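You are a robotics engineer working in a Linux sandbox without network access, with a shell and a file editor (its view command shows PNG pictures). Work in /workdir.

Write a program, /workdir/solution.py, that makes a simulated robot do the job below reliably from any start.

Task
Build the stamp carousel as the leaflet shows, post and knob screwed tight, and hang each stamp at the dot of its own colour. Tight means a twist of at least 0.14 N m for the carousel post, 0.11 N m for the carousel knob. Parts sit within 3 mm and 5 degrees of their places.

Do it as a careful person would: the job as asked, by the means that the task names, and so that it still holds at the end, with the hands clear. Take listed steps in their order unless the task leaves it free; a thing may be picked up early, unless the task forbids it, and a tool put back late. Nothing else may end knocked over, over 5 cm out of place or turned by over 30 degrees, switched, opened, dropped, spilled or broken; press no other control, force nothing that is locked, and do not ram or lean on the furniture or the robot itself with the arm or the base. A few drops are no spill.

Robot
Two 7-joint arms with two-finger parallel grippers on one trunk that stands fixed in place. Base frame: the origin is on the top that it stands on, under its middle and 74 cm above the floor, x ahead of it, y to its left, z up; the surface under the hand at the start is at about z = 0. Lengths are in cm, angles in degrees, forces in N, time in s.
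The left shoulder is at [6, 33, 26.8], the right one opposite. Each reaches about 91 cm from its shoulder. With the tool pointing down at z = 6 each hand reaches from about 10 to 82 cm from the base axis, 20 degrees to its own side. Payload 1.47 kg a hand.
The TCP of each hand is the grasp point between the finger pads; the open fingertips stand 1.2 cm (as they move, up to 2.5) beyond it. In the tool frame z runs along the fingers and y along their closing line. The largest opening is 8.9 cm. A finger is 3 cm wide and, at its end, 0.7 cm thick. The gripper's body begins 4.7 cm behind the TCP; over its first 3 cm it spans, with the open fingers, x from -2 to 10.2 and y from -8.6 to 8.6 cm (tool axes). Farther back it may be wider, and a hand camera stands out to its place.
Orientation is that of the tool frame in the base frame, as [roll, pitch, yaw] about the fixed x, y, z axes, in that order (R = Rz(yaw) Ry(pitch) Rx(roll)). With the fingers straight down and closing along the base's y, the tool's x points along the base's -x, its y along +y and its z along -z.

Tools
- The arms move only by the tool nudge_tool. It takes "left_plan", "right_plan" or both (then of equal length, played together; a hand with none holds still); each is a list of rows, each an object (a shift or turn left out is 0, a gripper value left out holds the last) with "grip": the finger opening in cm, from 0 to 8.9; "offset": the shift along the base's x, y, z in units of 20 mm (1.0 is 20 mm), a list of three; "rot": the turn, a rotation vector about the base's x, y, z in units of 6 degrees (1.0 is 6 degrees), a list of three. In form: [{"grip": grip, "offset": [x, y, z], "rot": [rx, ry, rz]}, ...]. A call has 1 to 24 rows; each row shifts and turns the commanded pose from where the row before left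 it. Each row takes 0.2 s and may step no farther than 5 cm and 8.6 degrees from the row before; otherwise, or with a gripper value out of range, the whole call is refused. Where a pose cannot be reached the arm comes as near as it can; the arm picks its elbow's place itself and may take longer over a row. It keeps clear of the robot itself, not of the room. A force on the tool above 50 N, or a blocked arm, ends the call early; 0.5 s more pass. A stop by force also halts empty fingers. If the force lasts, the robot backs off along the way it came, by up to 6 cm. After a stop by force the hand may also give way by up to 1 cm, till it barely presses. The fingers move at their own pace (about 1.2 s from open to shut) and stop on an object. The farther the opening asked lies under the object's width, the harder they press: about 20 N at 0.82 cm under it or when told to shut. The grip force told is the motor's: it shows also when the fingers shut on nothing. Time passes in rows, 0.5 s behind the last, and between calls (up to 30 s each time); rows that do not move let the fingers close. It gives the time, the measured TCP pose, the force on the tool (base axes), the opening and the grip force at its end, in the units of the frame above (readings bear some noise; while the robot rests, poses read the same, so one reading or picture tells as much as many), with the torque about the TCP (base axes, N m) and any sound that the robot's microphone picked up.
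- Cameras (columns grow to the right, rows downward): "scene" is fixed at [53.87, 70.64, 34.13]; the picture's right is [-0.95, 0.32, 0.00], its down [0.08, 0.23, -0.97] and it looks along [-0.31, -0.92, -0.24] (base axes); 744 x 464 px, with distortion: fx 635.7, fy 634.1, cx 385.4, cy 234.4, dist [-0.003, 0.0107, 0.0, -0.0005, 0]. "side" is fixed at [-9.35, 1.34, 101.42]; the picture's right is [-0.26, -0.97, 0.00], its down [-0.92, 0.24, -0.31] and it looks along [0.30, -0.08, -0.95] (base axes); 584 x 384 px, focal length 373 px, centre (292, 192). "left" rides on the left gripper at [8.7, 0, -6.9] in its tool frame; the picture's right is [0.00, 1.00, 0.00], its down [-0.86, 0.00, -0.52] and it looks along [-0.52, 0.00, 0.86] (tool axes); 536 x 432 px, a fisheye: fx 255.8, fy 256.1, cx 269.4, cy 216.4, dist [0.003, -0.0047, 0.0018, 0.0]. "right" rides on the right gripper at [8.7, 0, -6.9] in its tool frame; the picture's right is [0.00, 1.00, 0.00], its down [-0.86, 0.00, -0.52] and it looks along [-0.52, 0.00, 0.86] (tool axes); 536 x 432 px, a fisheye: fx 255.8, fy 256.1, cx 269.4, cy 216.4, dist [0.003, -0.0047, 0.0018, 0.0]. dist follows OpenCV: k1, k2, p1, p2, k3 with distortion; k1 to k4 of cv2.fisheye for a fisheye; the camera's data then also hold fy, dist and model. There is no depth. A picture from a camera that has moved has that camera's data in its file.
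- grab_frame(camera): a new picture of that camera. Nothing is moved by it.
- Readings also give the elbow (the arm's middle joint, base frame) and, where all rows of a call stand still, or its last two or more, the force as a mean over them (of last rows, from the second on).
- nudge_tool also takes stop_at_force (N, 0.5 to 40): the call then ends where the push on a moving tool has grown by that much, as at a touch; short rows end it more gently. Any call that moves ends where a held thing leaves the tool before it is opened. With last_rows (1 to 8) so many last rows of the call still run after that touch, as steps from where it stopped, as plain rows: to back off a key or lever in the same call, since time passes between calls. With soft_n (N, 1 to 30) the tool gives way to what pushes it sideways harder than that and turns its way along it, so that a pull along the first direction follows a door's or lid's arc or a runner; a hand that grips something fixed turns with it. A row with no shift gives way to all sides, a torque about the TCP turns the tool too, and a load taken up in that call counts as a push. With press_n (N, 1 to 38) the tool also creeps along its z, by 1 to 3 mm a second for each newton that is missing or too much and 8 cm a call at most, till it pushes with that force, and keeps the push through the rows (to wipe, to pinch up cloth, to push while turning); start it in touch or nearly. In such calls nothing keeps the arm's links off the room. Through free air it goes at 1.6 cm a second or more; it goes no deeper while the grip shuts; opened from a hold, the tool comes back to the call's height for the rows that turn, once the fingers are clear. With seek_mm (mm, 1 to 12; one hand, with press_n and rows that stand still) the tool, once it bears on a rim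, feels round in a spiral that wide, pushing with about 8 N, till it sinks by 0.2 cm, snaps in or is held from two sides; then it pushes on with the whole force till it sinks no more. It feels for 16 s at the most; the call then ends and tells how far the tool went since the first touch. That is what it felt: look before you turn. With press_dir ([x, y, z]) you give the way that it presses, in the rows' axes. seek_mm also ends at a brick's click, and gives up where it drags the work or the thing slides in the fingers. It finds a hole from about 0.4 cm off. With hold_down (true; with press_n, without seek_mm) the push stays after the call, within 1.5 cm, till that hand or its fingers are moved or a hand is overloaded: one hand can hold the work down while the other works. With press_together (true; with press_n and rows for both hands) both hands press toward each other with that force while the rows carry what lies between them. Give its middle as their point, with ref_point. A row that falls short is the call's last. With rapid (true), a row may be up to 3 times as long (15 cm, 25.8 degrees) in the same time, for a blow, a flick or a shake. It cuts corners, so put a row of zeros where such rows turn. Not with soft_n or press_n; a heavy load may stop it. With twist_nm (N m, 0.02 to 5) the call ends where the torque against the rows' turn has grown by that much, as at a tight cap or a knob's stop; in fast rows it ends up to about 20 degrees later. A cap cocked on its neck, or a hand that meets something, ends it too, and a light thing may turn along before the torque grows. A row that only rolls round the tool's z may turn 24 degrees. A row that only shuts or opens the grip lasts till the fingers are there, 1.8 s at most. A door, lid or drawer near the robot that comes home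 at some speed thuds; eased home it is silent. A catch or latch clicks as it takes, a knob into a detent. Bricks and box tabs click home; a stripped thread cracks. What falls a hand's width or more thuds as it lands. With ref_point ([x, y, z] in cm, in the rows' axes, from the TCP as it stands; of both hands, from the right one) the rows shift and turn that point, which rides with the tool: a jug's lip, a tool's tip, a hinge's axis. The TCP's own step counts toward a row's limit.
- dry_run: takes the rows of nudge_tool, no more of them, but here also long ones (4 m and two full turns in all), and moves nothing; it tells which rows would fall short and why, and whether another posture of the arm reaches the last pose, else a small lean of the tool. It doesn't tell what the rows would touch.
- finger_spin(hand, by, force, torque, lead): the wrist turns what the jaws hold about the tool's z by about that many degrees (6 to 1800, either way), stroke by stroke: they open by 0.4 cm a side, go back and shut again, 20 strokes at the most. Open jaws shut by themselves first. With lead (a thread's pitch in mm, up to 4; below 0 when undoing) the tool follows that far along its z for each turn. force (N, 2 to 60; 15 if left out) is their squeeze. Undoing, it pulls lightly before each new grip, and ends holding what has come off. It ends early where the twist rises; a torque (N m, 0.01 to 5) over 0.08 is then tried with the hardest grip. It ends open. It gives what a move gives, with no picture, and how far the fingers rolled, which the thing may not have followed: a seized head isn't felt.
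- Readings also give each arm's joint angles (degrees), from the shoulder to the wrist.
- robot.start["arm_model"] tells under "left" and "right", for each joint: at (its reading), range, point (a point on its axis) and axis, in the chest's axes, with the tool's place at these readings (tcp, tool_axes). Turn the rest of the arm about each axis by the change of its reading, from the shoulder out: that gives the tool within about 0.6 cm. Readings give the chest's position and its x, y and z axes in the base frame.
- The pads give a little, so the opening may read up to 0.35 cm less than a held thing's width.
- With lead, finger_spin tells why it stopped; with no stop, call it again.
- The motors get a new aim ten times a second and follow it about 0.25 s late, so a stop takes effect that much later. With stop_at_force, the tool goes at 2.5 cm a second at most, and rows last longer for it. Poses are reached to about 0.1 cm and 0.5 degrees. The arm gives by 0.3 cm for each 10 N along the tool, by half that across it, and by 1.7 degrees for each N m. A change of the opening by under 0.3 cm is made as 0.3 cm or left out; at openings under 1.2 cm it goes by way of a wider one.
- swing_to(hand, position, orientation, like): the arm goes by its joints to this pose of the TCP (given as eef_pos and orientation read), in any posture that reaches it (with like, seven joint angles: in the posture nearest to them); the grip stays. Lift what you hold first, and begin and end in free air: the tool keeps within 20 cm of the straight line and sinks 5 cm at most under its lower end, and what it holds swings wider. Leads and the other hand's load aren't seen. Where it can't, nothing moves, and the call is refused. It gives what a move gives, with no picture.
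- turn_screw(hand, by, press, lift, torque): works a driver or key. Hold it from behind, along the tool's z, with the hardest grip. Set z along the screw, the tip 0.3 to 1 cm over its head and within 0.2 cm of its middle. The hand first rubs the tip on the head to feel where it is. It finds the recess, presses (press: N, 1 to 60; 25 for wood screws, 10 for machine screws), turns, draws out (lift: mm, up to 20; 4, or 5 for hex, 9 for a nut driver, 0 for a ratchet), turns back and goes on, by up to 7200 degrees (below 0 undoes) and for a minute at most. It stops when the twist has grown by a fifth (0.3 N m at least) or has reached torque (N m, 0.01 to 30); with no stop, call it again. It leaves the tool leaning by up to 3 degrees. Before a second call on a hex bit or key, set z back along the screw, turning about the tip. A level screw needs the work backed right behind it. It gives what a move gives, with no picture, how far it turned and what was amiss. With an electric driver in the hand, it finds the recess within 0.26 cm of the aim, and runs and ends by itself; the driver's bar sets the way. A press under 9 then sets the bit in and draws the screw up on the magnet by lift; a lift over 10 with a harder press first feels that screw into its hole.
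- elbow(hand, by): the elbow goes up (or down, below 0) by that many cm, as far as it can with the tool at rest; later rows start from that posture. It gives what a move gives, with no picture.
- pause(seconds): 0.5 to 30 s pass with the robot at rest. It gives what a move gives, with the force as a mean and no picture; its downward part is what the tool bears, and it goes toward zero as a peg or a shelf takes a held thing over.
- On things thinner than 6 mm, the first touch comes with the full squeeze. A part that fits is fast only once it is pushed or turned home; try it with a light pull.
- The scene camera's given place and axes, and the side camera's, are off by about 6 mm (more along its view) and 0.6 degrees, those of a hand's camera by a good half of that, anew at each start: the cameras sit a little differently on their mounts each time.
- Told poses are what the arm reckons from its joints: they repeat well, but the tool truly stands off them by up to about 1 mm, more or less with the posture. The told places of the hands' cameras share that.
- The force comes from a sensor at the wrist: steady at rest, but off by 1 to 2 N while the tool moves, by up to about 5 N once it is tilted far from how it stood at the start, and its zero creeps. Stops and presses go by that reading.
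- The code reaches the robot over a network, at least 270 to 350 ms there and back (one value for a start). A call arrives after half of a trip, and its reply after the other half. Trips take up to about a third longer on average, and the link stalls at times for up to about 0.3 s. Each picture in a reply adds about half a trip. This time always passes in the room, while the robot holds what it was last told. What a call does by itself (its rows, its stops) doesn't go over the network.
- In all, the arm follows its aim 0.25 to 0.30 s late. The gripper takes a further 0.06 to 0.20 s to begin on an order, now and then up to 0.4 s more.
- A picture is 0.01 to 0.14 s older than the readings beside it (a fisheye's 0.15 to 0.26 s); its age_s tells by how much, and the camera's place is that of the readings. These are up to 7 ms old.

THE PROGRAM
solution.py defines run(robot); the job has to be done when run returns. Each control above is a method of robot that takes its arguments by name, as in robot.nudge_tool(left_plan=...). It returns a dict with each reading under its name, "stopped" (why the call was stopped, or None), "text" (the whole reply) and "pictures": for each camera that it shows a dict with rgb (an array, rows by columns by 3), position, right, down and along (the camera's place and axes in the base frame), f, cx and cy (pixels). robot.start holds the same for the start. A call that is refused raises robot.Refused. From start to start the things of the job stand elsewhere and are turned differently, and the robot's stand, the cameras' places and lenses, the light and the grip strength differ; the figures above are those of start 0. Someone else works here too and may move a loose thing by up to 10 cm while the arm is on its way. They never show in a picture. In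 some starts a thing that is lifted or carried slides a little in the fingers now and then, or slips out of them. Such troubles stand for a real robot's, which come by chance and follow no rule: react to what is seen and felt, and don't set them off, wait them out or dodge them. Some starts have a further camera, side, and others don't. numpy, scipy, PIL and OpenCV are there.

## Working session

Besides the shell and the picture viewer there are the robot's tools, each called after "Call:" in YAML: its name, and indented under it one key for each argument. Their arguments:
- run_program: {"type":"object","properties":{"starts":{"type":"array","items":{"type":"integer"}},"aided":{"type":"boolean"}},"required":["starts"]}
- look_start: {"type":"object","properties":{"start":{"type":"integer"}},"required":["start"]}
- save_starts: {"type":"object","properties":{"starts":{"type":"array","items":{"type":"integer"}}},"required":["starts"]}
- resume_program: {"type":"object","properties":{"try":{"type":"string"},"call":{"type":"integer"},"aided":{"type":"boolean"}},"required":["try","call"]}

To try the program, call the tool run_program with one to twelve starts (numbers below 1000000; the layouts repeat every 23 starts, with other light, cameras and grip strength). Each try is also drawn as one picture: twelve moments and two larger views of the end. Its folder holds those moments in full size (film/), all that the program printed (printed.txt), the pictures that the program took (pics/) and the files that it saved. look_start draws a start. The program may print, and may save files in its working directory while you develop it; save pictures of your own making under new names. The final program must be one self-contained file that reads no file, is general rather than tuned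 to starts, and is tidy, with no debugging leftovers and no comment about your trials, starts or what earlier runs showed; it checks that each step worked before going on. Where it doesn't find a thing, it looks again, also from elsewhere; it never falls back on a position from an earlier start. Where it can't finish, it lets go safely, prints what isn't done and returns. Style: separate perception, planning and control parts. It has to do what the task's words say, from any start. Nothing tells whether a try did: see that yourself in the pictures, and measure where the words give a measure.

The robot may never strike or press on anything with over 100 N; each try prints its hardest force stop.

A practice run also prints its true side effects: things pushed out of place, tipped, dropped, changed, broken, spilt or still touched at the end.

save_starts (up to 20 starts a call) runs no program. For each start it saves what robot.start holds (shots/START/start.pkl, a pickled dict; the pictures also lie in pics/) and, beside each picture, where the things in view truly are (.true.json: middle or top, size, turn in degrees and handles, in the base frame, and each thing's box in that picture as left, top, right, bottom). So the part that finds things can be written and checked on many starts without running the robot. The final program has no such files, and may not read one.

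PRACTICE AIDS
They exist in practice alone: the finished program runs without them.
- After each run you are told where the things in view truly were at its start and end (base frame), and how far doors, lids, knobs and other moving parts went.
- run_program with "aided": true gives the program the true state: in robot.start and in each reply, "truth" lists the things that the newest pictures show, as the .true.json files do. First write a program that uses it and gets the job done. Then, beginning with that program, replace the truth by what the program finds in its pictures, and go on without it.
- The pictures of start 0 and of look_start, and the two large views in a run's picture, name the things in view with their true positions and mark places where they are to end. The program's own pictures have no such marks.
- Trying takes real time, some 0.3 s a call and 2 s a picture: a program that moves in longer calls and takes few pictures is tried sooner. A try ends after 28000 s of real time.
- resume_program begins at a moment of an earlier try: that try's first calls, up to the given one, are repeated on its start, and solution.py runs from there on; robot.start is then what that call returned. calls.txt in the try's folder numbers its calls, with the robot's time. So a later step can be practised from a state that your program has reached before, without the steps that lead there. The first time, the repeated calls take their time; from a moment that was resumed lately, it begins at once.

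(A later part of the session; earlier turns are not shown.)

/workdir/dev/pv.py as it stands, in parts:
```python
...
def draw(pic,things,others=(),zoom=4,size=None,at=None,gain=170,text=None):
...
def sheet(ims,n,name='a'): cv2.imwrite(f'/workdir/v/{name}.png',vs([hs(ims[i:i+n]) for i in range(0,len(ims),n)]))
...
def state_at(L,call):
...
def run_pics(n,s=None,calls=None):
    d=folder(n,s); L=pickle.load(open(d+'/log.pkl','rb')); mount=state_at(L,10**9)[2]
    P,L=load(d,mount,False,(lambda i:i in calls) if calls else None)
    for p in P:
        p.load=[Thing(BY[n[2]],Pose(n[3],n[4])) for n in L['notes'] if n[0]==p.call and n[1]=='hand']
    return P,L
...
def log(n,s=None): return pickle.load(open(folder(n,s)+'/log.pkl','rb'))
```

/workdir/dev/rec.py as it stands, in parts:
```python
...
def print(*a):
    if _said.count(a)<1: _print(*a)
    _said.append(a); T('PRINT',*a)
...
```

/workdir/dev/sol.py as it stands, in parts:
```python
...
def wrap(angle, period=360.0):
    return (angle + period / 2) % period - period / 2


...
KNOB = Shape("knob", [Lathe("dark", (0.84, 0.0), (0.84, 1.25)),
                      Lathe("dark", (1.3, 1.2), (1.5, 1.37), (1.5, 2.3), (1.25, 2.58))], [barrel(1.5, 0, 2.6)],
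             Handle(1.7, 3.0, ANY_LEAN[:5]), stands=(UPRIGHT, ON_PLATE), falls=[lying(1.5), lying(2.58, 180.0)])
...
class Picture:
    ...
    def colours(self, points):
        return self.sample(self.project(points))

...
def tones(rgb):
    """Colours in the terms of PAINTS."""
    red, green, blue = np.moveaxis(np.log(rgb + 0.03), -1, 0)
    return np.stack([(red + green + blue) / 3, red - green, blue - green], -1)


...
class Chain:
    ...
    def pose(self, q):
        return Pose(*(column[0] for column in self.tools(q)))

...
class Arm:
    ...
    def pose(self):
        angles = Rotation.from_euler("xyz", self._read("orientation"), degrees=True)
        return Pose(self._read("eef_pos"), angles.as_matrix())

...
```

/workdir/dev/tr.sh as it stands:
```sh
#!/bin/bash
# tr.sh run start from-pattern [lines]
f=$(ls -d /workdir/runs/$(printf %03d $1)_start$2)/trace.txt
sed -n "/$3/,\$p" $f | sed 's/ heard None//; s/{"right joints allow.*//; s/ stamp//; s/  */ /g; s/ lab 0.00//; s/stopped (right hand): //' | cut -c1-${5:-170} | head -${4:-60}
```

Call:
run_program:
  starts: [12,16,1,2,3,4,7,9]
  aided: true

```text
start 12: the program ran to its end; ended at 2742 s after 1117 calls; force stops 0; side effects: none; picture: runs/031_start12/film.png
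truly, at the start (base frame, cm): carousel foot middle [32.0, -16.2, 1.4], turned -97.0 degrees; spacer tube middle [14.4, -26.0, 3.1], turned -174.0 degrees; large fork disc middle [42.8, 0.8, 1.1], turned -100.0 degrees; black knob stamp middle [29.5, 6.7, 3.4], turned -83.0 degrees; yellow knob stamp middle [8.1, 8.8, 3.4], turned 137.0 degrees; blue knob stamp middle [34.4, -32.7, 3.4], turned -164.0 degrees; orange knob stamp middle [22.4, 2.5, 3.4], turned -58.0 degrees; white knob stamp middle [7.6, -42.5, 3.4], turned 144.0 degrees; green knob stamp middle [19.1, -39.9, 3.4], turned -79.0 degrees; purple knob stamp middle [13.6, -12.0, 3.4], turned -97.0 degrees; red knob stamp middle [20.8, 14.3, 3.4], turned 132.0 degrees; small fork disc middle [38.5, -45.8, 1.1], turned 35.0 degrees; pink knob stamp middle [19.2, -32.3, 3.1], turned -123.0 degrees; teal knob stamp middle [21.7, -15.9, 3.1], turned 161.0 degrees; brown knob stamp middle [13.7, -46.0, 3.1], turned 79.0 degrees; grey knob stamp middle [10.8, -1.6, 3.1], turned 176.0 degrees
truly, at the end (base frame, cm): carousel foot middle [31.8, -16.3, 1.4], turned -104.0 degrees; spacer tube middle [31.8, -16.3, 12.9], turned -164.0 degrees; large fork disc middle [31.8, -16.3, 8.7], turned -127.0 degrees; black knob stamp middle [26.7, -12.3, 6.7], turned -127.0 degrees; yellow knob stamp middle [25.4, -17.2, 6.7], turned -83.0 degrees; blue knob stamp middle [27.9, -21.4, 6.7], turned -38.0 degrees; orange knob stamp middle [32.7, -22.8, 6.7], turned 8.0 degrees; white knob stamp middle [36.9, -20.2, 6.7], turned 53.0 degrees; green knob stamp middle [38.3, -15.4, 6.7], turned 98.0 degrees; purple knob stamp middle [35.8, -11.1, 6.7], turned 144.0 degrees; red knob stamp middle [31.0, -9.6, 6.7],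 turned -173.0 degrees; small fork disc middle [31.9, -16.3, 17.1], turned -120.0 degrees; pink knob stamp middle [28.1, -14.1, 15.4], turned -120.0 degrees; teal knob stamp middle [29.6, -20.3, 15.4], turned -29.0 degrees; brown knob stamp middle [36.0, -18.7, 15.4], turned 62.0 degrees; grey knob stamp middle [34.1, -12.4, 15.4], turned 151.0 degrees
Trying to hang the purple stamp: the arm has no free way there.
Trying to hang the purple stamp: the purple stamp is no longer in its place.
Trying to hang the white stamp: a move ended early: it fell short.
Trying to hang the white stamp: the white stamp is no longer in its place.
Trying to hang the white stamp: the arm has no free way there.
Trying to hang the green stamp: the arm has no free way there.
Trying to hang the grey stamp: the grey stamp hangs off its place.
Trying to hang the pink stamp: the carousel is no longer in its place.
The carousel is built and all stamps hang.
cpu 691 s, calls 1117

start 16: the program ran to its end; ended at 1496 s after 599 calls; force stops 0; side effects: none; picture: runs/031_start16/film.png
truly, at the start (base frame, cm): carousel foot middle [35.9, -25.4, 1.4], turned -96.0 degrees; spacer tube middle [41.3, -50.4, 3.1], turned -90.0 degrees; large fork disc middle [43.2, -8.0, 1.1], turned -96.0 degrees; black knob stamp middle [23.6, -18.5, 3.4], turned 71.0 degrees; yellow knob stamp middle [12.0, -5.9, 3.4], turned 134.0 degrees; blue knob stamp middle [24.9, -34.0, 3.4], turned -94.0 degrees; orange knob stamp middle [22.0, -12.5, 3.4], turned -161.0 degrees; white knob stamp middle [11.8, -58.9, 3.4], turned 121.0 degrees; green knob stamp middle [38.6, -45.2, 3.4], turned -80.0 degrees; purple knob stamp middle [25.1, -27.8, 3.4], turned -62.0 degrees; red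 knob stamp middle [29.7, -1.9, 3.4], turned -122.0 degrees; small fork disc middle [35.1, -59.4, 1.1], turned -6.0 degrees; pink knob stamp middle [16.4, -52.2, 3.1], turned 150.0 degrees; teal knob stamp middle [18.2, -20.0, 3.1], turned -122.0 degrees; brown knob stamp middle [10.5, -41.3, 3.1], turned 70.0 degrees; grey knob stamp middle [19.2, 1.2, 3.1], turned 124.0 degrees
truly, at the end (base frame, cm): carousel foot middle [35.9, -25.5, 1.4], turned -96.0 degrees; spacer tube middle [35.8, -25.5, 12.9], turned -75.0 degrees; large fork disc middle [35.8, -25.5, 8.7], turned -120.0 degrees; black knob stamp middle [30.1, -22.4, 6.7], turned -119.0 degrees; yellow knob stamp middle [29.5, -27.3, 6.7], turned -75.0 degrees; blue knob stamp middle [32.7, -31.3, 6.7], turned -29.0 degrees; orange knob stamp middle [37.6, -31.8, 6.7], turned 15.0 degrees; white knob stamp middle [41.4, -28.8, 6.7], turned 61.0 degrees; green knob stamp middle [42.1, -23.8, 6.7], turned 105.0 degrees; purple knob stamp middle [38.9, -19.9, 6.7], turned 150.0 degrees; red knob stamp middle [34.0, -19.3, 6.7], turned -164.0 degrees; small fork disc middle [35.9, -25.5, 17.1], turned -119.0 degrees; pink knob stamp middle [31.9, -23.3, 15.4], turned -120.0 degrees; teal knob stamp middle [33.7, -29.3, 15.4], turned -28.0 degrees; brown knob stamp middle [40.0, -27.7, 15.4], turned 60.0 degrees; grey knob stamp middle [38.2, -21.4, 15.4], turned 151.0 degrees
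Trying to hang the white stamp: the white stamp hangs off its place.
Trying to hang the brown stamp: the arm has no free way there.
The carousel is built and all stamps hang.
cpu 91 s, calls 599

start 1: the program ran to its end; ended at 1267 s after 490 calls; force stops 0; side effects: none; picture: runs/031_start1/film.png
truly, at the start (base frame, cm): carousel foot middle [31.1, -3.7, 1.4], turned -89.0 degrees; spacer tube middle [43.9, -8.7, 3.1], turned 58.0 degrees; large fork disc middle [40.5, 18.0, 1.1], turned -93.0 degrees; black knob stamp middle [27.9, 16.6, 3.4], turned -80.0 degrees; yellow knob stamp middle [16.9, 21.1, 3.4], turned 117.0 degrees; blue knob stamp middle [23.1, -15.9, 3.4], turned -93.0 degrees; orange knob stamp middle [14.7, -3.5, 3.4], turned -25.0 degrees; white knob stamp middle [6.5, -22.9, 3.4], turned 131.0 degrees; green knob stamp middle [29.0, -14.3, 3.4], turned -79.0 degrees; purple knob stamp middle [15.1, -10.8, 3.4], turned -44.0 degrees; red knob stamp middle [22.6, 24.9, 3.4], turned 76.0 degrees; small fork disc middle [44.6, -22.7, 1.1], turned 94.0 degrees; pink knob stamp middle [32.8, -20.5, 3.1], turned 123.0 degrees; teal knob stamp middle [17.6, 4.1, 3.1], turned -54.0 degrees; brown knob stamp middle [21.8, -29.2, 3.1], turned -129.0 degrees; grey knob stamp middle [9.7, 9.6, 3.1], turned -51.0 degrees
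truly, at the end (base frame, cm): carousel foot middle [31.1, -3.7, 1.4], turned -91.0 degrees; spacer tube middle [31.1, -3.6, 12.9], turned 33.0 degrees; large fork disc middle [31.1, -3.6, 8.7], turned -65.0 degrees; black knob stamp middle [25.3, -6.3, 6.7], turned -65.0 degrees; yellow knob stamp middle [28.8, -9.8, 6.7], turned -20.0 degrees; blue knob stamp middle [33.9, -9.6, 6.7], turned 25.0 degrees; orange knob stamp middle [37.2, -5.8, 6.7], turned 69.0 degrees; white knob stamp middle [37.2, -0.7, 6.7], turned 115.0 degrees; green knob stamp middle [33.4, 2.6, 6.7], turned 160.0 degrees; purple knob stamp middle [28.4, 2.4, 6.7], turned -155.0 degrees; red knob stamp middle [25.0, -1.3, 6.7], turned -110.0 degrees; small fork disc middle [31.2, -3.6, 17.1], turned -61.0 degrees; pink knob stamp middle [27.3, -5.9, 15.4], turned -61.0 degrees; teal knob stamp middle [33.4, -7.5, 15.4], turned 30.0 degrees; brown knob stamp middle [35.2, -1.3, 15.4], turned 119.0 degrees; grey knob stamp middle [28.9, 0.4, 15.4], turned -151.0 degrees
Trying to hang the white stamp: a move ended early: it fell short.
The carousel is built and all stamps hang.
cpu 78 s, calls 490

start 2: the program ran to its end; ended at 1419 s after 558 calls; force stops 0; side effects: none; picture: runs/031_start2/film.png
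truly, at the start (base frame, cm): carousel foot middle [32.8, -4.4, 1.4], turned -90.0 degrees; spacer tube middle [14.2, -14.6, 3.1], turned 59.0 degrees; large fork disc middle [40.4, 12.7, 1.1], turned -93.0 degrees; black knob stamp middle [25.2, 15.8, 3.4], turned 174.0 degrees; yellow knob stamp middle [18.9, 18.3, 3.4], turned -107.0 degrees; blue knob stamp middle [27.5, -17.7, 3.4], turned 95.0 degrees; orange knob stamp middle [8.9, 10.4, 3.4], turned -27.0 degrees; white knob stamp middle [25.5, -36.7, 3.4], turned 162.0 degrees; green knob stamp middle [19.8, -11.9, 3.4], turned -61.0 degrees; purple knob stamp middle [6.4, -13.9, 3.4], turned -131.0 degrees; red knob stamp middle [25.3, 22.7, 3.4], turned -116.0 degrees; small fork disc middle [38.8, -21.9, 1.1], turned -92.0 degrees; pink knob stamp middle [18.7, -25.4, 3.1], turned -69.0 degrees; teal knob stamp middle [27.1, 9.6, 3.1], turned -121.0 degrees; brown knob stamp middle [33.9, -33.5, 3.1], turned -78.0 degrees; grey knob stamp middle [5.2, 16.1, 3.1], turned -159.0 degrees
truly, at the end (base frame, cm): carousel foot middle [32.5, -4.9, 1.4], turned -107.0 degrees; spacer tube middle [32.6, -4.9, 12.9], turned 81.0 degrees; large fork disc middle [32.6, -4.9, 8.7], turned -111.0 degrees; black knob stamp middle [26.5, -2.6, 6.7], turned -111.0 degrees; yellow knob stamp middle [26.7, -7.6, 6.7], turned -65.0 degrees; blue knob stamp middle [30.3, -11.0, 6.7], turned -21.0 degrees; orange knob stamp middle [35.2, -10.8, 6.7], turned 25.0 degrees; white knob stamp middle [38.7, -7.2, 6.7], turned 71.0 degrees; green knob stamp middle [38.5, -2.2, 6.7], turned 115.0 degrees; purple knob stamp middle [34.9, 1.2, 6.7], turned 160.0 degrees; red knob stamp middle [29.8, 1.0, 6.7], turned -155.0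 degrees; small fork disc middle [32.6, -4.9, 17.1], turned -101.0 degrees; pink knob stamp middle [28.0, -4.1, 15.4], turned -100.0 degrees; teal knob stamp middle [31.8, -9.4, 15.4], turned -11.0 degrees; brown knob stamp middle [37.1, -5.8, 15.4], turned 80.0 degrees; grey knob stamp middle [33.4, -0.4, 15.4], turned 169.0 degrees
Trying to hang the purple stamp: the purple stamp hangs off its place.
Trying to put the small disc on: the part slipped out of the fingers.
The carousel is built and all stamps hang.
cpu 92 s, calls 558

start 3: the program ran to its end; ended at 1534 s after 565 calls; force stops 0; side effects: none; picture: runs/031_start3/film.png
truly, at the start (base frame, cm): carousel foot middle [33.7, -24.8, 1.4], turned -95.0 degrees; spacer tube middle [45.3, -28.1, 4.3], turned -122.0 degrees; large fork disc middle [43.4, -5.6, 1.1], turned -91.0 degrees; black knob stamp middle [26.1, -4.4, 3.4], turned -16.0 degrees; yellow knob stamp middle [14.4, 3.9, 3.4], turned 28.0 degrees; blue knob stamp middle [28.8, -35.9, 3.4], turned -87.0 degrees; orange knob stamp middle [17.3, -18.9, 3.4], turned 129.0 degrees; white knob stamp middle [4.8, -45.2, 3.4], turned -10.0 degrees; green knob stamp middle [21.2, -42.9, 3.4], turned -76.0 degrees; purple knob stamp middle [21.1, -35.4, 3.4], turned 32.0 degrees; red knob stamp middle [23.7, 5.3, 3.4], turned 114.0 degrees; small fork disc middle [44.3, -42.2, 1.1], turned -111.0 degrees; pink knob stamp middle [24.1, -54.0, 3.1], turned 72.0 degrees; teal knob stamp middle [26.7, -14.1, 3.1], turned -103.0 degrees; brown knob stamp middle [29.0, -43.3, 3.1], turned 55.0 degrees; grey knob stamp middle [8.6, -20.7, 3.1], turned 148.0 degrees
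truly, at the end (base frame, cm): carousel foot middle [33.4, -24.7, 1.4], turned -160.0 degrees; spacer tube middle [33.5, -24.7, 12.9], turned -151.0 degrees; large fork disc middle [33.4, -24.7, 8.7], turned -125.0 degrees; black knob stamp middle [28.1, -21.1, 6.7], turned -125.0 degrees; yellow knob stamp middle [26.9, -26.0, 6.7], turned -81.0 degrees; blue knob stamp middle [29.6, -30.2, 6.7], turned -34.0 degrees; orange knob stamp middle [34.6, -31.3, 6.7], turned 9.0 degrees; white knob stamp middle [38.8, -28.5, 6.7], turned 57.0 degrees; green knob stamp middle [39.8, -23.6, 6.7], turned 101.0 degrees; purple knob stamp middle [37.0, -19.4, 6.7], turned 145.0 degrees; red knob stamp middle [32.2, -18.3, 6.7], turned -170.0 degrees; small fork disc middle [33.5, -24.7, 17.1], turned -122.0 degrees; pink knob stamp middle [29.7, -22.4, 15.4], turned -120.0 degrees; teal knob stamp middle [31.1, -28.7, 15.4], turned -33.0 degrees; brown knob stamp middle [37.4, -27.1, 15.4], turned 59.0 degrees; grey knob stamp middle [36.0, -20.9, 15.4], turned 149.0 degrees
Trying to put the knob on: the fingers did not find the knob.
The carousel is built and all stamps hang.
cpu 100 s, calls 565

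start 4: the program ran to its end; ended at 1811 s after 707 calls; force stops 0; side effects: none; picture: runs/031_start4/film.png
truly, at the start (base frame, cm): carousel foot middle [36.6, -21.4, 1.4], turned 12.0 degrees; spacer tube middle [17.5, -31.2, 3.1], turned 65.0 degrees; large fork disc middle [38.7, -0.2, 1.1], turned 179.0 degrees; black knob stamp middle [26.5, -1.7, 3.4], turned -72.0 degrees; yellow knob stamp middle [13.8, -0.6, 3.4], turned 74.0 degrees; blue knob stamp middle [26.9, -37.8, 3.4], turned -27.0 degrees; orange knob stamp middle [9.5, -13.8, 3.4], turned 153.0 degrees; white knob stamp middle [27.5, -57.3, 3.4], turned -77.0 degrees; green knob stamp middle [28.9, -44.1, 3.4], turned 163.0 degrees; purple knob stamp middle [15.2, -41.3, 3.4], turned -72.0 degrees; red knob stamp middle [24.4, 4.7, 3.4], turned -111.0 degrees; small fork disc middle [43.7, -36.9, 1.1], turned -92.0 degrees; pink knob stamp middle [26.9, -49.5, 3.1], turned -10.0 degrees; teal knob stamp middle [19.2, -13.9, 3.1], turned 159.0 degrees; brown knob stamp middle [42.0, -50.2, 3.1], turned -92.0 degrees; grey knob stamp middle [24.6, -10.5, 3.1], turned 115.0 degrees
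truly, at the end (base frame, cm): carousel foot middle [37.0, -20.9, 1.4], turned 4.0 degrees; spacer tube middle [37.1, -20.8, 12.9], turned 16.0 degrees; large fork disc middle [37.0, -20.9, 8.7], turned 156.0 degrees; black knob stamp middle [39.8, -14.9, 6.7], turned 156.0 degrees; yellow knob stamp middle [34.8, -14.8, 6.7], turned -159.0 degrees; blue knob stamp middle [31.2, -18.3, 6.7], turned -114.0 degrees; orange knob stamp middle [31.0, -23.1, 6.7], turned -70.0 degrees; white knob stamp middle [34.4, -26.7, 6.7], turned -23.0 degrees; green knob stamp middle [39.3, -26.9, 6.7], turned 21.0 degrees; purple knob stamp middle [43.0, -23.4, 6.7], turned 65.0 degrees; red knob stamp middle [43.1, -18.5, 6.7], turned 111.0 degrees; small fork disc middle [37.0, -20.8, 17.1], turned 160.0 degrees; pink knob stamp middle [38.6, -16.5, 15.4], turned 160.0 degrees; teal knob stamp middle [32.8, -19.3, 15.4], turned -109.0 degrees; brown knob stamp middle [35.6, -25.0, 15.4], turned -20.0 degrees; grey knob stamp middle [41.4, -22.4, 15.4], turned 71.0 degrees
Trying to hang the black stamp: the black stamp hangs off its place.
Trying to hang the red stamp: the red stamp hangs off its place.
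Trying to hang the green stamp: the part slipped out of the fingers.
Trying to hang the green stamp: the arm has no free way there.
Trying to hang the green stamp: the green stamp is no longer in its place.
Trying to hang the green stamp: a move ended early: stopped in row 11 (right hand): the arm was blocked (hand on something outside); the commanded pose is now the measured one.
The carousel is built and all stamps hang.
cpu 137 s, calls 707

start 7: the program ran to its end; ended at 1403 s after 631 calls; force stops 0; side effects: none; picture: runs/031_start7/film.png
truly, at the start (base frame, cm): carousel foot middle [31.1, -24.7, 1.4], turned -91.0 degrees; spacer tube middle [21.1, -16.9, 3.1], turned 14.0 degrees; large fork disc middle [41.5, -4.0, 1.1], turned -93.0 degrees; black knob stamp middle [27.7, -1.8, 3.4], turned -116.0 degrees; yellow knob stamp middle [10.9, 0.5, 3.4], turned -98.0 degrees; blue knob stamp middle [30.4, -34.5, 3.4], turned -92.0 degrees; orange knob stamp middle [8.9, -21.4, 3.4], turned -154.0 degrees; white knob stamp middle [11.1, -45.5, 3.4], turned -83.0 degrees; green knob stamp middle [27.7, -46.4, 3.4], turned -84.0 degrees; purple knob stamp middle [21.7, -35.3, 3.4], turned 61.0 degrees; red knob stamp middle [19.3, -4.9, 3.4], turned -82.0 degrees; small fork disc middle [40.1, -43.5, 1.1], turned 1.0 degrees; pink knob stamp middle [25.5, -40.9, 3.1], turned 7.0 degrees; teal knob stamp middle [16.5, -15.0, 3.1], turned 31.0 degrees; brown knob stamp middle [21.0, -50.9, 3.1], turned -116.0 degrees; grey knob stamp middle [28.4, 4.4, 3.1], turned 40.0 degrees
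truly, at the end (base frame, cm): carousel foot middle [31.1, -24.7, 1.4], turned -91.0 degrees; spacer tube middle [31.2, -24.6, 12.9], turned -26.0 degrees; large fork disc middle [31.1, -24.6, 8.7], turned -81.0 degrees; black knob stamp middle [24.7, -25.6, 6.7], turned -81.0 degrees; yellow knob stamp middle [27.3, -29.9, 6.7], turned -37.0 degrees; blue knob stamp middle [32.1, -31.0, 6.7], turned 9.0 degrees; orange knob stamp middle [36.2, -28.4, 6.7], turned 53.0 degrees; white knob stamp middle [37.5, -23.7, 6.7], turned 99.0 degrees; green knob stamp middle [34.9, -19.4, 6.7], turned 143.0 degrees; purple knob stamp middle [30.1, -18.2, 6.7], turned -171.0 degrees; red knob stamp middle [25.9, -20.8, 6.7], turned -126.0 degrees; small fork disc middle [31.1, -24.7, 17.1], turned -81.0 degrees; pink knob stamp middle [25.5, -40.9, 3.1], turned 7.0 degrees; teal knob stamp middle [16.5, -15.0, 3.1], turned 31.0 degrees; brown knob stamp middle [21.0, -50.9, 3.1], turned -116.0 degrees; grey knob stamp middle [28.4, 4.4, 3.1], turned 40.0 degrees
Trying to hang the yellow stamp: the arm has no free way there.
Trying to put the knob on: the knob is no longer in its place.
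Stopping: could not put the knob on.
Not done: knob not in place, teal stamp not in place, brown stamp not in place, grey stamp not in place, pink stamp not in place, knob not tight.
cpu 143 s, calls 631

start 9: the program ran to its end; ended at 1639 s after 574 calls; force stops 0; side effects: none; picture: runs/031_start9/film.png
truly, at the start (base frame, cm): carousel foot middle [32.3, -9.4, 1.4], turned -97.0 degrees; spacer tube middle [20.7, -5.7, 3.1], turned 77.0 degrees; large fork disc middle [39.5, 7.4, 1.1], turned -88.0 degrees; black knob stamp middle [21.8, 10.7, 3.4], turned -122.0 degrees; yellow knob stamp middle [24.6, 17.5, 3.4], turned 48.0 degrees; blue knob stamp middle [30.2, -21.8, 3.4], turned -81.0 degrees; orange knob stamp middle [17.3, 1.8, 3.4], turned -174.0 degrees; white knob stamp middle [23.1, -23.8, 3.4], turned 159.0 degrees; green knob stamp middle [28.3, -30.5, 3.4], turned -22.0 degrees; purple knob stamp middle [9.5, -15.8, 3.4], turned -160.0 degrees; red knob stamp middle [32.7, 21.0, 3.4], turned 113.0 degrees; small fork disc middle [42.2, -31.9, 1.1], turned -113.0 degrees; pink knob stamp middle [4.5, -18.7, 3.1], turned -96.0 degrees; teal knob stamp middle [27.0, 4.8, 3.1], turned 65.0 degrees; brown knob stamp middle [29.2, -38.4, 3.1], turned 96.0 degrees; grey knob stamp middle [10.5, 4.3, 3.1], turned 169.0 degrees
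truly, at the end (base frame, cm): carousel foot middle [32.4, -9.9, 1.4], turned -154.0 degrees; spacer tube middle [32.5, -9.9, 12.9], turned 53.0 degrees; large fork disc middle [32.5, -9.9, 8.7], turned -104.0 degrees; black knob stamp middle [26.2, -8.3, 6.7], turned -104.0 degrees; yellow knob stamp middle [26.8, -13.2, 6.7], turned -59.0 degrees; blue knob stamp middle [30.9, -16.1, 6.7], turned -14.0 degrees; orange knob stamp middle [35.9, -15.4, 6.7], turned 32.0 degrees; white knob stamp middle [38.7, -11.4, 6.7], turned 75.0 degrees; green knob stamp middle [38.0, -6.5, 6.7], turned 120.0 degrees; purple knob stamp middle [34.0, -3.5, 6.7], turned 166.0 degrees; red knob stamp middle [29.0, -4.2, 6.7], turned -151.0 degrees; small fork disc middle [32.5, -9.9, 17.1], turned -101.0 degrees; pink knob stamp middle [28.1, -9.1, 15.4], turned -102.0 degrees; teal knob stamp middle [31.7, -14.3, 15.4], turned -10.0 degrees; brown knob stamp middle [37.1, -10.8, 15.4], turned 80.0 degrees; grey knob stamp middle [33.3, -5.3, 15.4], turned 171.0 degrees
Trying to hang the white stamp: the white stamp hangs off its place.
Trying to hang the pink stamp: the arm has no free way there.
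The carousel is built and all stamps hang.
cpu 181 s, calls 574
```

```bash
cd /workdir && dev/tr.sh 31 7 "put the knob on" 14 220; grep -n "stock" runs/031_start7/trace.txt | cut -c1-200; for s in 3 9; do dev/tr.sh 31 $s "screw the post" 16 200;  dev/tr.sh 31 $s "screw the knob" 14 200; done
```

```text
[395] ===== put the knob on cpu 76 clock 916.1
[400] refit knob False d [0. 0. 0.] yaw 0.0 tilt 0.0 sup 0.96 paint 0.33
[400] PRINT Trying to put the knob on: the knob is no longer in its place.
[427] stock: missing [] lying [] changed [] leaflet 51.0
[431] refit knob False d [0. 0. 0.] yaw 0.0 tilt 0.0 sup 0.96 paint 0.55
[431] PRINT Trying to put the knob on: the knob is no longer in its place.
[459] stock: missing [] lying [] changed [] leaflet 51.0
[465] refit knob False d [0. 0. 0.] yaw 0.0 tilt 0.0 sup 0.95 paint 0.32
[465] PRINT Trying to put the knob on: the knob is no longer in its place.
[493] stock: missing [] lying [] changed [] leaflet 51.0
[497] refit knob False d [0. 0. 0.] yaw 0.0 tilt 0.0 sup 0.95 paint 0.27
[497] PRINT Trying to put the knob on: the knob is no longer in its place.
[525] stock: missing [] lying [] changed [] leaflet 51.0
[530] refit knob False d [0. 0. 0.] yaw 0.0 tilt 0.0 sup 0.96 paint 0.26
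3:[31] stock: missing [] lying [] changed [] leaflet 51.0
158:[427] stock: missing [] lying [] changed [] leaflet 51.0
161:[459] stock: missing [] lying [] changed [] leaflet 51.0
164:[493] stock: missing [] lying [] changed [] leaflet 51.0
167:[525] stock: missing [] lying [] changed [] leaflet 51.0
170:[558] stock: missing [] lying [] changed [] leaflet 51.0
173:[591] stock: missing [] lying [] changed [] leaflet 51.0
176:[623] stock: missing [] lying [] changed [] leaflet 51.0
[90] ===== screw the post tight cpu 37 clock 204.4
[91] ~ finger_spin [33.65, -24.84, 15.33] [-0.5, -0.2, -0.2] {'fingers rolled': 900.0, 'strokes': 6}
[92] SPINTEXT .6 / right_finger_force: 0.1 / right_joint angles: [-3.0, -32.9, 19.3, 158.6, 14.1, 53.5, 71.8] / right_elbow: [-5.61, -30.71, 54.09] / chest position: [-0.01, 0.01, 26.8] / chest axes: 
[92] ~ finger_spin [33.55, -24.71, 15.11] [0.1, 0.0, 0.4] {'fingers rolled': 686.0, 'strokes': 8}
[93] SPINTEXT 73 / right_finger_force: 0.0 / right_joint angles: [-5.4, -32.5, 21.5, 158.1, 15.9, 53.7, 85.3] / right_elbow: [-5.41, -29.98, 54.11] / chest position: [-0.01, 0.01, 26.8] / chest axes: 
[93] ~ finger_spin [33.79, -24.59, 15.03] [-0.9, 0.0, 0.4] {'fingers rolled': 374.0, 'strokes': 9}
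[94] ~ finger_spin it turns too hard, or the strokes slip, at about 0.12 N m [34.11, -25.22, 15.4] [-1.1, -0.2, 0.6] {'fingers rolled': 650.0, 'strokes': 7}
[100] refit foot True d [-0.27 0.11 -0. ] yaw 0.0 tilt 0.0 sup 0.72 paint 1.08
[105] wrench 0.134 0.103 F [ 0.3 0.6 -0.3]
[107] wrench 0.164 0.165 F [ 0.7 0.6 -0.2]
[109] wrench 0.199 0.146 F [ 0.6 0.9 -0.1]
[111] wrench 0.213 0.185 F [ 0.6 0.7 -0.3]
[113] wrench 0.229 0.206 F [0.9 0.8 0. ]
[115] wrench 0.233 0.204 F [ 0.6 0.6 -0.2]
[117] wrench 0.330 0.287 F [ 1.2 0.7 -0.3]
[118] ===== put the large disc on cpu 38 clock 493.6
[433] ===== screw the knob tight cpu 87 clock 1136.8
[437] refit small disc True d [0.03 0.02 0. ] yaw -3.5 tilt 0.2 sup 0.70 paint 0.69
[441] ~ finger_spin [33.45, -24.76, 21.56] [-0.5, -0.7, 1.0] {'fingers rolled': 900.0, 'strokes': 7}
[442] ~ finger_spin [33.44, -24.78, 21.4] [-0.5, -0.9, 1.5] {'fingers rolled': 900.0, 'strokes': 7}
[443] ~ finger_spin the twist at the wrist rose to the torque asked for [33.43, -24.77, 21.28] [-0.2, -0.6, 1.4] {'fingers rolled': 398.0, 'strokes': 5}
[443] ===== hang the teal cpu 87 clock 1315.7
[448] refit teal True d [0.02 0.03 0. ] yaw 0.3 tilt 0.0 sup 0.71 paint 1.03 lab 0.44
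[453] refit teal True d [-0.11 -0.05 0. ] yaw -1.0 tilt 0.0 sup 0.73 paint 1.02 lab 0.79
[453] take teal [ 26.68 -14.19 0. ] y166.8 t0.0 side 180 lean 0 w 2.2 exit 1
[461] inhand teal d [ 0. -0.02 -0.02] [ 0.22 -0.37 -1.22] sup 0.66
[461] refit small disc True d [ 0.02 -0.11 0.02] yaw -4.5 tilt 0.3 sup 0.67 paint 0.51
[465] release teal off [-0.03 -0.06 0.05] F [-0.3 -0.6 1.2]
[469] refit small disc True d [ 0.01 -0.03 0. ] yaw 8.0 tilt 0.5 sup 0.72 paint 0.97
[469] mounted teal True rel [ 0.14 0.06 -0. ] [-0.02 -0.33 -1.95] sup 0.70 paint 1.00
[74] ===== screw the post tight cpu 36 clock 166.3
[75] ~ finger_spin [32.44, -9.49, 15.47] [-0.1, 0.0, -0.2] {'fingers rolled': 900.0, 'strokes': 6}
[76] SPINTEXT 59 / right_finger_force: 0.1 / right_joint angles: [-15.8, -29.4, 55.7, 146.0, 30.0, 55.3, 165.5] / right_elbow: [-4.21, -25.61, 53.8] / chest position: [0.02, 0.01, 26.8] / chest axes: 
[76] ~ finger_spin [32.24, -9.39, 15.21] [-0.3, -0.4, 0.1] {'fingers rolled': 831.0, 'strokes': 9}
[77] SPINTEXT 9 / right_finger_force: 0.0 / right_joint angles: [-18.5, -28.1, 56.8, 145.1, 29.7, 55.5, 175.0] / right_elbow: [-3.28, -25.31, 53.99] / chest position: [0.02, 0.01, 26.8] / chest axes: 
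[77] ~ finger_spin [32.98, -9.79, 15.08] [-0.4, 0.1, 0.6] {'fingers rolled': 730.0, 'strokes': 5}
[78] SPINTEXT 59 / right_finger_force: 0.0 / right_joint angles: [-15.9, -29.5, 55.2, 146.9, 29.7, 54.9, 175.2] / right_elbow: [-4.2, -25.61, 53.79] / chest position: [0.02, 0.01, 26.8] / chest axes: 
[78] ~ finger_spin [32.31, -10.16, 14.87] [-0.5, -0.4, -0.1] {'fingers rolled': 355.0, 'strokes': 7}
[79] ~ finger_spin [32.23, -10.34, 14.68] [-0.1, -0.2, 0.1] {'fingers rolled': 900.0, 'strokes': 6}
[80] ~ finger_spin it turns too hard, or the strokes slip, at about 0.20 N m [32.5, -9.92, 14.64] [-0.4, -0.6, 0.0] {'fingers rolled': 191.0, 'strokes': 4}
[86] refit foot True d [ 0. -0.47 -0. ] yaw 0.0 tilt 0.0 sup 0.65 paint 1.08
[91] wrench 0.221 0.211 F [ 1.8 3.7 -0.4]
[92] ===== put the large disc on cpu 37 clock 538.0
[97] refit large disc True d [ 0.02 -0.01 0. ] yaw -0.0 tilt 0.0 sup 0.39 paint 1.05
[97] take large disc [39.64 7.37 0. ] y-88.0 t0.0 side 45 lean 40 w 2.4 exit 1
[105] inhand large disc d [ 0. 0.06 -0.16] [-0.06 0.34 0.12] sup 0.59
[417] ===== screw the knob tight cpu 85 clock 1176.9
[422] refit small disc True d [-0.05 -0.01 0. ] yaw 0.3 tilt 0.5 sup 0.61 paint 1.05
[426] ~ finger_spin [32.5, -9.93, 21.57] [-1.3, 0.6, -0.3] {'fingers rolled': 900.0, 'strokes': 7}
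[427] ~ finger_spin [32.53, -9.96, 21.34] [-0.8, 0.9, -0.6] {'fingers rolled': 900.0, 'strokes': 7}
[428] ~ finger_spin the twist at the wrist rose to the torque asked for [32.49, -9.96, 21.15] [-0.7, 0.8, -0.3] {'fingers rolled': 351.0, 'strokes': 5}
[428] ===== hang the teal cpu 86 clock 1354.4
[433] refit teal True d [ 0.11 -0.02 0. ] yaw -0.0 tilt 0.0 sup 0.76 paint 1.08 lab 0.52
[437] refit teal True d [-0.04 0. 0. ] yaw 0.4 tilt 0.0 sup 0.65 paint 1.08 lab 0.87
[437] take teal [27.2 4.79 0. ] y-24.7 t0.0 side 180 lean 0 w 2.2 exit 1
[445] inhand teal d [ 0. 0.01 -0.06] [-0.01 -0.83 0.01] sup 0.75
[445] refit small disc False d [0. 0. 0.] yaw 0.0 tilt 0.5 sup 0.61 paint 0.39
[448] inhand teal d [-0. 0.03 0.04] [-0.04 0.1 0.11] sup 0.74
[449] refit small disc True d [ 0.08 -0.01 0.07] yaw -3.9 tilt 0.1 sup 0.66 paint 0.49
[453] release teal off [-0.04 -0.07 0.03] F [-1.6 1. -0.6]
```

```bash
cd /workdir && sed -n 75,81p runs/031_start9/calls.txt | cut -c1-300; cat > dev/t_foot.py <<'E'
from pv import *
for a in sys.argv[1:]:
    n,s=map(int,a.split('/')); L=log(n,s); out=[]; last=None
    for i,(name,kw,c) in enumerate(L['calls'],1):
        if name=='finger_spin': out.append('[%d spin %d/%d z%.2f %s]'%(i,c['fingers rolled'],c['strokes'],c['right_eef_pos'][2],(c['stopped'] or '')[-8:]))
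        for t in c.get('truth') or []:
            if t['name']=='carousel foot' and (last is None or abs(wrap(t['yaw']-last))>1.5): last=t['yaw']; out.append('%d:%d'%(i,last))
    print(a,' '.join(out))
E
cd dev; python3 t_foot.py 31/{1,2,3,4,7,9,12,16} 29/{6,8,10} 24/{0,5}; python3 - <<'E'
from pv import *
L=log(31,9); print([k for k in L['calls'][76][2]]); print(L['calls'][85][2]['truth'][:2])
P,L=run_pics(31,7,{400,431,465})
th=state_at(L,400)[0]
sheet([draw(p,[th[KNOB]],size=90,zoom=4) for p in P],3)
for p in P: print(tones(p.colours(th[KNOB].pose(np.vstack([q for _,q in KNOB.probes])))).T)
E
```

```text
75 220.9 s finger_spin
76 293.9 s finger_spin
77 355.7 s finger_spin
78 418.6 s finger_spin
79 481.3 s finger_spin
80 517.3 s finger_spin
81 520.0 s nudge_tool
31/1 1:-89 [76 spin 900/7 z15.33 ] [77 spin 665/7 z15.11 0.12 N m] [365 spin 640/8 z22.26 ] [366 spin 900/7 z21.99 ] [367 spin 597/6 z21.76 sked for] 367:-91
31/2 1:-90 [74 spin 900/6 z15.60 ] [75 spin 774/9 z15.35 ] 75:-100 [76 spin 128/4 z15.25 0.15 N m] 76:-107 [433 spin 900/6 z22.25 ] [434 spin 900/7 z22.13 ] [435 spin 366/6 z22.18 sked for]
31/3 1:-95 [91 spin 900/6 z15.33 ] [92 spin 686/8 z15.11 ] [93 spin 374/9 z15.03 ] 93:-98 [94 spin 650/7 z15.40 0.12 N m] 94:-160 [441 spin 900/7 z21.56 ] [442 spin 900/7 z21.40 ] [443 spin 398/5 z21.28 sked for]
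31/4 1:12 [73 spin 900/6 z15.27 ] [74 spin 768/9 z15.00 ] [75 spin 900/7 z14.91 ] 75:3 [76 spin 138/4 z14.92 0.12 N m] [589 spin 900/6 z22.24 ] [590 spin 900/6 z21.89 ] [591 spin 354/4 z21.70 sked for]
31/7 1:-91 [73 spin 900/6 z15.32 ] [74 spin 520/5 z15.09 0.12 N m]
31/9 1:-97 [75 spin 900/6 z15.47 ] [76 spin 831/9 z15.21 ] [77 spin 730/5 z15.08 ] 77:-150 [78 spin 355/7 z14.87 ] [79 spin 900/6 z14.68 ] 79:-153 [80 spin 191/4 z14.64 0.20 N m] [426 spin 900/7 z21.57 ] [427 spin 900/7 z21.34 ] [428 spin 351/5 z21.15 sked for]
31/12 1:-97 [117 spin 900/7 z15.32 ] [118 spin 745/9 z15.17 ] [119 spin 198/6 z15.07 0.13 N m] [925 spin 900/6 z22.13 ] [926 spin 900/6 z21.83 ] [927 spin 334/4 z21.76 sked for] 927:-104
31/16 1:-96 [74 spin 900/6 z15.39 ] [75 spin 571/6 z15.11 0.10 N m] [449 spin 594/5 z21.67 ] [450 spin 641/7 z21.68 ] [451 spin 880/6 z21.61 ] [452 spin 30/2 z21.58 sked for]
29/6 1:-70 [77 spin 900/6 z15.33 ] [78 spin 700/9 z15.11 0.16 N m] 78:-83 [367 spin 900/7 z22.17 ] [368 spin 900/7 z21.92 ] [369 spin 357/5 z21.84 sked for]
29/8 1:-86 [98 spin 900/6 z15.34 ] [99 spin 583/6 z15.15 0.12 N m] [429 spin 900/7 z22.21 ] [430 spin 900/6 z21.85 ] [431 spin 363/4 z21.70 sked for] 431:-89
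29/10 1:176 [85 spin 740/8 z15.41 ] [86 spin 729/8 z15.03 0.14 N m] 114:174 118:172 [514 spin 900/6 z22.47 ] [515 spin 900/6 z22.33 ] [516 spin 334/4 z22.27 sked for] 516:169
24/0 1:-167 [73 spin 720/8 z15.55 ] [213 spin 657/6 z14.86 0.09 N m] [717 spin 900/7 z22.09 ] [718 spin 900/7 z21.84 ] [719 spin 342/5 z21.68 sked for]
24/5 1:-102 [56 spin 900/6 z15.36 ] [57 spin 565/6 z15.08 0.11 N m] [385 spin 900/7 z21.42 ] [386 spin 900/6 z21.20 ] [387 spin 375/4 z21.03 sked for] 387:-104
['stopped', 'clock', 'left_eef_pos', 'left_orientation', 'left_contact_force', 'left_mean force', 'left_moment', 'left_finger_gap', 'left_finger_force', 'left_joint angles', 'left_elbow', 'right_eef_pos', 'right_orientation', 'right_contact_force', 'right_mean force', 'right_moment', 'right_finger_gap', 'right_finger_force', 'right_joint angles', 'right_elbow', 'chest position', 'chest axes', 'fingers rolled', 'strokes', 'truth', 'pictures']
[{'name': 'carousel foot', 'centre': [32.4, -9.9, 1.4], 'size': [12.0, 12.0, 2.8], 'yaw': -153.0, 'tilt': 0, 'foot_top_z': [0.0, 2.8]}, {'name': 'spacer tube', 'centre': [13.8, 15.5, 3.1], 'size': [2.1, 2.1, 6.2], 'yaw': 76.0, 'tilt': 0, 'foot_top_z': [0.0, 6.2]}]
[[-1.28 -1.44 -0.81 -0.86 -1.92 -0.92 -0.82 -1.21 -0.83 -0.69 -0.57 -1.54 -1.07 -0.79 -1.16 -0.79 -0.63 -0.65 -0.82 -0.94]
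 [-0.31 -0.22 -1.13 -1.16 -0.06 -1.33 -1.01 -0.32 -1.1  -0.47 -0.65 -0.01 -0.02 -1.06 -0.01 -1.08 -0.68 -0.57 -1.2  -0.18]
 [-0.   -0.02  0.04  0.01 -0.14  0.02  0.01 -0.01  0.02  0.02  0.03 -0.03  0.03  0.02  0.04  0.04  0.04  0.04  0.03  0.01]]
[[-1.39 -1.48 -0.76 -0.86 -2.04 -0.84 -0.81 -1.39 -0.85 -0.65 -0.56 -1.42 -1.08 -0.7  -1.17 -0.69 -0.52 -0.59 -0.79 -0.85]
 [-0.23 -0.12 -1.1  -1.23 -0.   -1.3  -1.04 -0.29 -1.23 -0.42 -0.8   0.01 -0.03 -1.04 -0.01 -1.04 -0.63 -0.59 -1.27 -0.22]
 [-0.07 -0.06  0.02  0.01 -0.16  0.03  0.   -0.06  0.02  0.03  0.03 -0.01  0.02  0.03  0.02  0.04  0.04  0.05  0.03  0.02]]
[[-1.29 -1.42 -0.68 -0.78 -1.97 -0.79 -0.72 -1.3  -0.77 -0.53 -0.42 -1.49 -1.11 -0.61 -1.17 -0.6  -0.47 -0.6  -0.71 -1.02]
 [-0.26 -0.16 -1.12 -1.16 -0.04 -1.32 -1.07 -0.3  -1.21 -0.42 -0.72  0.02 -0.03 -1.12 -0.04 -1.11 -0.64 -0.6  -1.29 -0.23]
 [-0.06 -0.07  0.04  0.02 -0.19  0.04  0.02 -0.02  0.02  0.03  0.04 -0.03  0.04  0.05  0.02  0.06  0.04  0.05  0.04  0.  ]]
```

View /workdir/v/a.png

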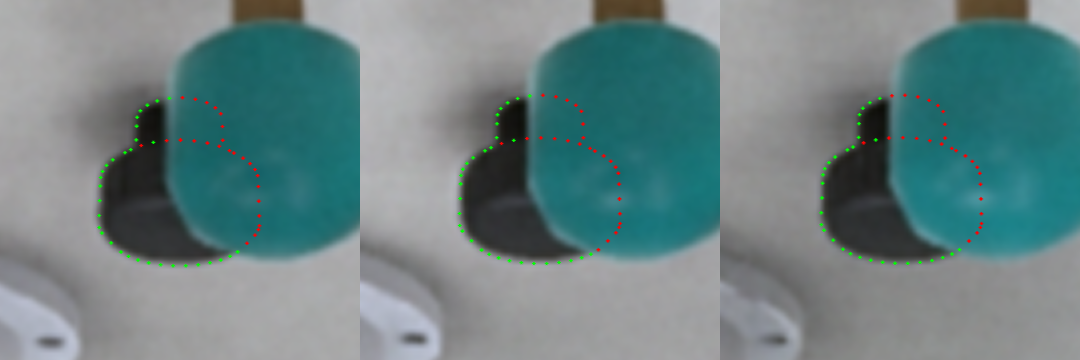

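```bash
cd /workdir && dev/tr.sh 31 4 "hang the green" 42 200; echo; dev/tr.sh 31 1 "hang the white" 12 200
```

```text
[308] ===== hang the green cpu 58 clock 819.2
[312] refit green True d [-0. -0.05 0. ] yaw 0.3 tilt 0.0 sup 0.57 paint 1.08 lab 1.11
[312] take green [ 28.91 -44.28 0. ] y73.4 t0.0 side 0 lean 0 w 2.2 exit 1
[317] ~ swing_to the held thing left the tool; the commanded pose heard thud [34.4, -40.25, 16.6] [0.2, -0.8, -0.2] {}
[317] PRINT Trying to hang the green: the part slipped out of the fingers.
[344] stock: missing [] lying ['green'] changed [('green stamp', '[ 38.95 -43.78 0.95] y-79.7 t88.0')] leaflet 54.2
[348] refit green True d [-0.07 0.22 -0. ] yaw -0.8 tilt 88.0 sup 0.67 paint 0.78 lab 2.66
[348] take green [ 38.89 -43.57 0.95] y-80.5 t88.0 side 0 lean 75 w 4.0 exit 1
[356] inhand green d [ 0.2 0.04 -0.05] [ 0.22 -5.09 0.07] sup 0.54
[358] ~ nudge_tool stopped in row 21 (right hand): the force on the tool changed by as mu [32.01, 5.19, 3.16] [0.4, -0.7, 0.0] {}
[358] release green off [-0.04 0.04 0.19] F [ 0.4 -0.7 0. ]
[359] PRINT Trying to hang the green: the arm has no free way there.
[364] refit green True d [-0.02 -0.02 -0. ] yaw -0.1 tilt 88.0 sup 0.72 paint 0.81 lab 3.06
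[364] take green [31.98 5.55 0.95] y-90.1 t88.0 side 180 lean -45 w 2.2 exit 1
[369] REFUSED swing_to it found no way there; nothing moved
[373] inhand green d [0.05 0.08 0.05] [-0.48 0.24 0.07] sup 0.71
[374] ~ nudge_tool stopped in row 4 (right hand): the held thing left the tool; the comma [33.43, 0.83, 12.37] [1.9, -0.7, 1.4] {}
[374] PRINT Trying to hang the green: the part slipped out of the fingers.
[402] stock: missing [] lying ['green'] changed [('brown stamp', '[ 42.26 -50.34 0. ] y177.0 t0.0'), ('green stamp', '[38.53 5.43 0.95] y-85.8 t88.0')] leaflet 54.2
[407] refit green False d [0. 0. 0.] yaw 0.0 tilt 88.0 sup 0.68 paint 0.52 lab 1.56
[407] PRINT Trying to hang the green: the green stamp is no longer in its place.
[434] stock: missing [] lying ['green'] changed [] leaflet 54.2
[438] refit green True d [-0.08 -0.09 -0. ] yaw -0.5 tilt 88.0 sup 0.77 paint 0.78 lab 3.24
[438] take green [38.43 5.33 0.95] y-86.4 t88.0 side 0 lean 105 w 2.2 exit 1
[445] inhand green d [-0.01 0.02 -0.01] [-0.1 -1.44 -0.13] sup 0.77
[447] ~ nudge_tool stopped in row 20 (right hand): the force on the tool changed by as mu [30.47, 3.77, 3.15] [1.2, -0.2, 1.2] {}
[447] release green off [-0.01 0.03 0.06] F [ 1.2 -0.2 1.2]
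[448] PRINT Trying to hang the green: the arm has no free way there.
[452] refit green True d [-0. 0.06 -0. ] yaw -0.1 tilt 88.0 sup 0.77 paint 0.96 lab 3.64
[452] take green [34.35 -0.04 0.95] y-45.1 t88.0 side 165 lean 75 w 2.2 exit 1
[461] inhand green d [-0.04 -0.01 0.01] [ 0.81 -0.59 -0.04] sup 0.63
[463] ~ nudge_tool stopped in row 22 (right hand): the force on the tool changed by as mu [26.3, 3.6, 5.78] [2.0, -1.1, 1.7] {}
[463] release green off [-0.06 -0.03 -0.02] F [ 2. -1.1 1.7]
[464] PRINT Trying to hang the green: the arm has no free way there.
[465] ~ nudge_tool stopped in row 11 (right hand): the arm was blocked (hand on something [34.09, 1.75, 8.65] [2.0, -0.8, 1.1] {'the right wrist leant on something, up to 52 N': '', 'hardest press of 
[465] PRINT Trying to hang the green: a move ended early: stopped in row 11 (right hand): the arm was blocked (hand on something outside); the commanded pose is now the measured one.
[469] refit green True d [-0.24 -0.1 0. ] yaw -1.5 tilt 0.0 sup 0.57 paint 1.07 lab 3.92
[469] take green [23.76 4.15 0. ] y-1.5 t0.0 side 0 lean 0 w 2.2 exit 1
[477] inhand green d [ 0. 0.06 -0.12] [-0.2 0.59 -5.58] sup 0.55
[477] refit large disc True d [-0.07 0.1 -0.1 ] yaw 0.1 tilt 0.4 sup 0.63 paint 0.81
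[480] release green off [-0.01 0.02 0.03] F [ 0.3 -0.6 0.2]
[484] refit large disc True d [-0.01 0.03 -0.01] yaw -0.0 tilt 0.1 sup 0.57 paint 0.92

[159] ===== hang the white cpu 43 clock 461.5
[163] refit white True d [-0.24 -0.09 0. ] yaw 1.5 tilt 0.0 sup 0.61 paint 0.94 lab 0.93
[163] take white [ 6.39 -22.96 0. ] y43.1 t0.0 side 30 lean -55 w 2.2 exit 1
[171] inhand white d [0.02 0.02 0.01] [ 1.5 -0.83 1.23] sup 0.46
[171] refit large disc True d [-0. -0.07 0.01] yaw -0.9 tilt 0.6 sup 0.57 paint 0.78
[174] release white off [-0.04 0.12 0.01] F [-0.3 1.8 -0.5]
[176] PRINT Trying to hang the white: a move ended early: it fell short.
[176] ===== hang the black cpu 45 clock 498.4
[179] refit black True d [ 0.02 -0.1 0. ] yaw 0.0 tilt 0.0 sup 0.82 paint 0.88 lab 0.40
[182] refit black True d [-0.02 -0.01 0. ] yaw 0.6 tilt 0.0 sup 0.70 paint 1.06 lab 0.70
[182] take black [27.87 16.62 0. ] y-169.0 t0.0 side -165 lean 0 w 2.2 exit 1
[189] inhand black d [-0. 0.03 -0.1 ] [-0.11 -0.09 0.44] sup 0.69
```

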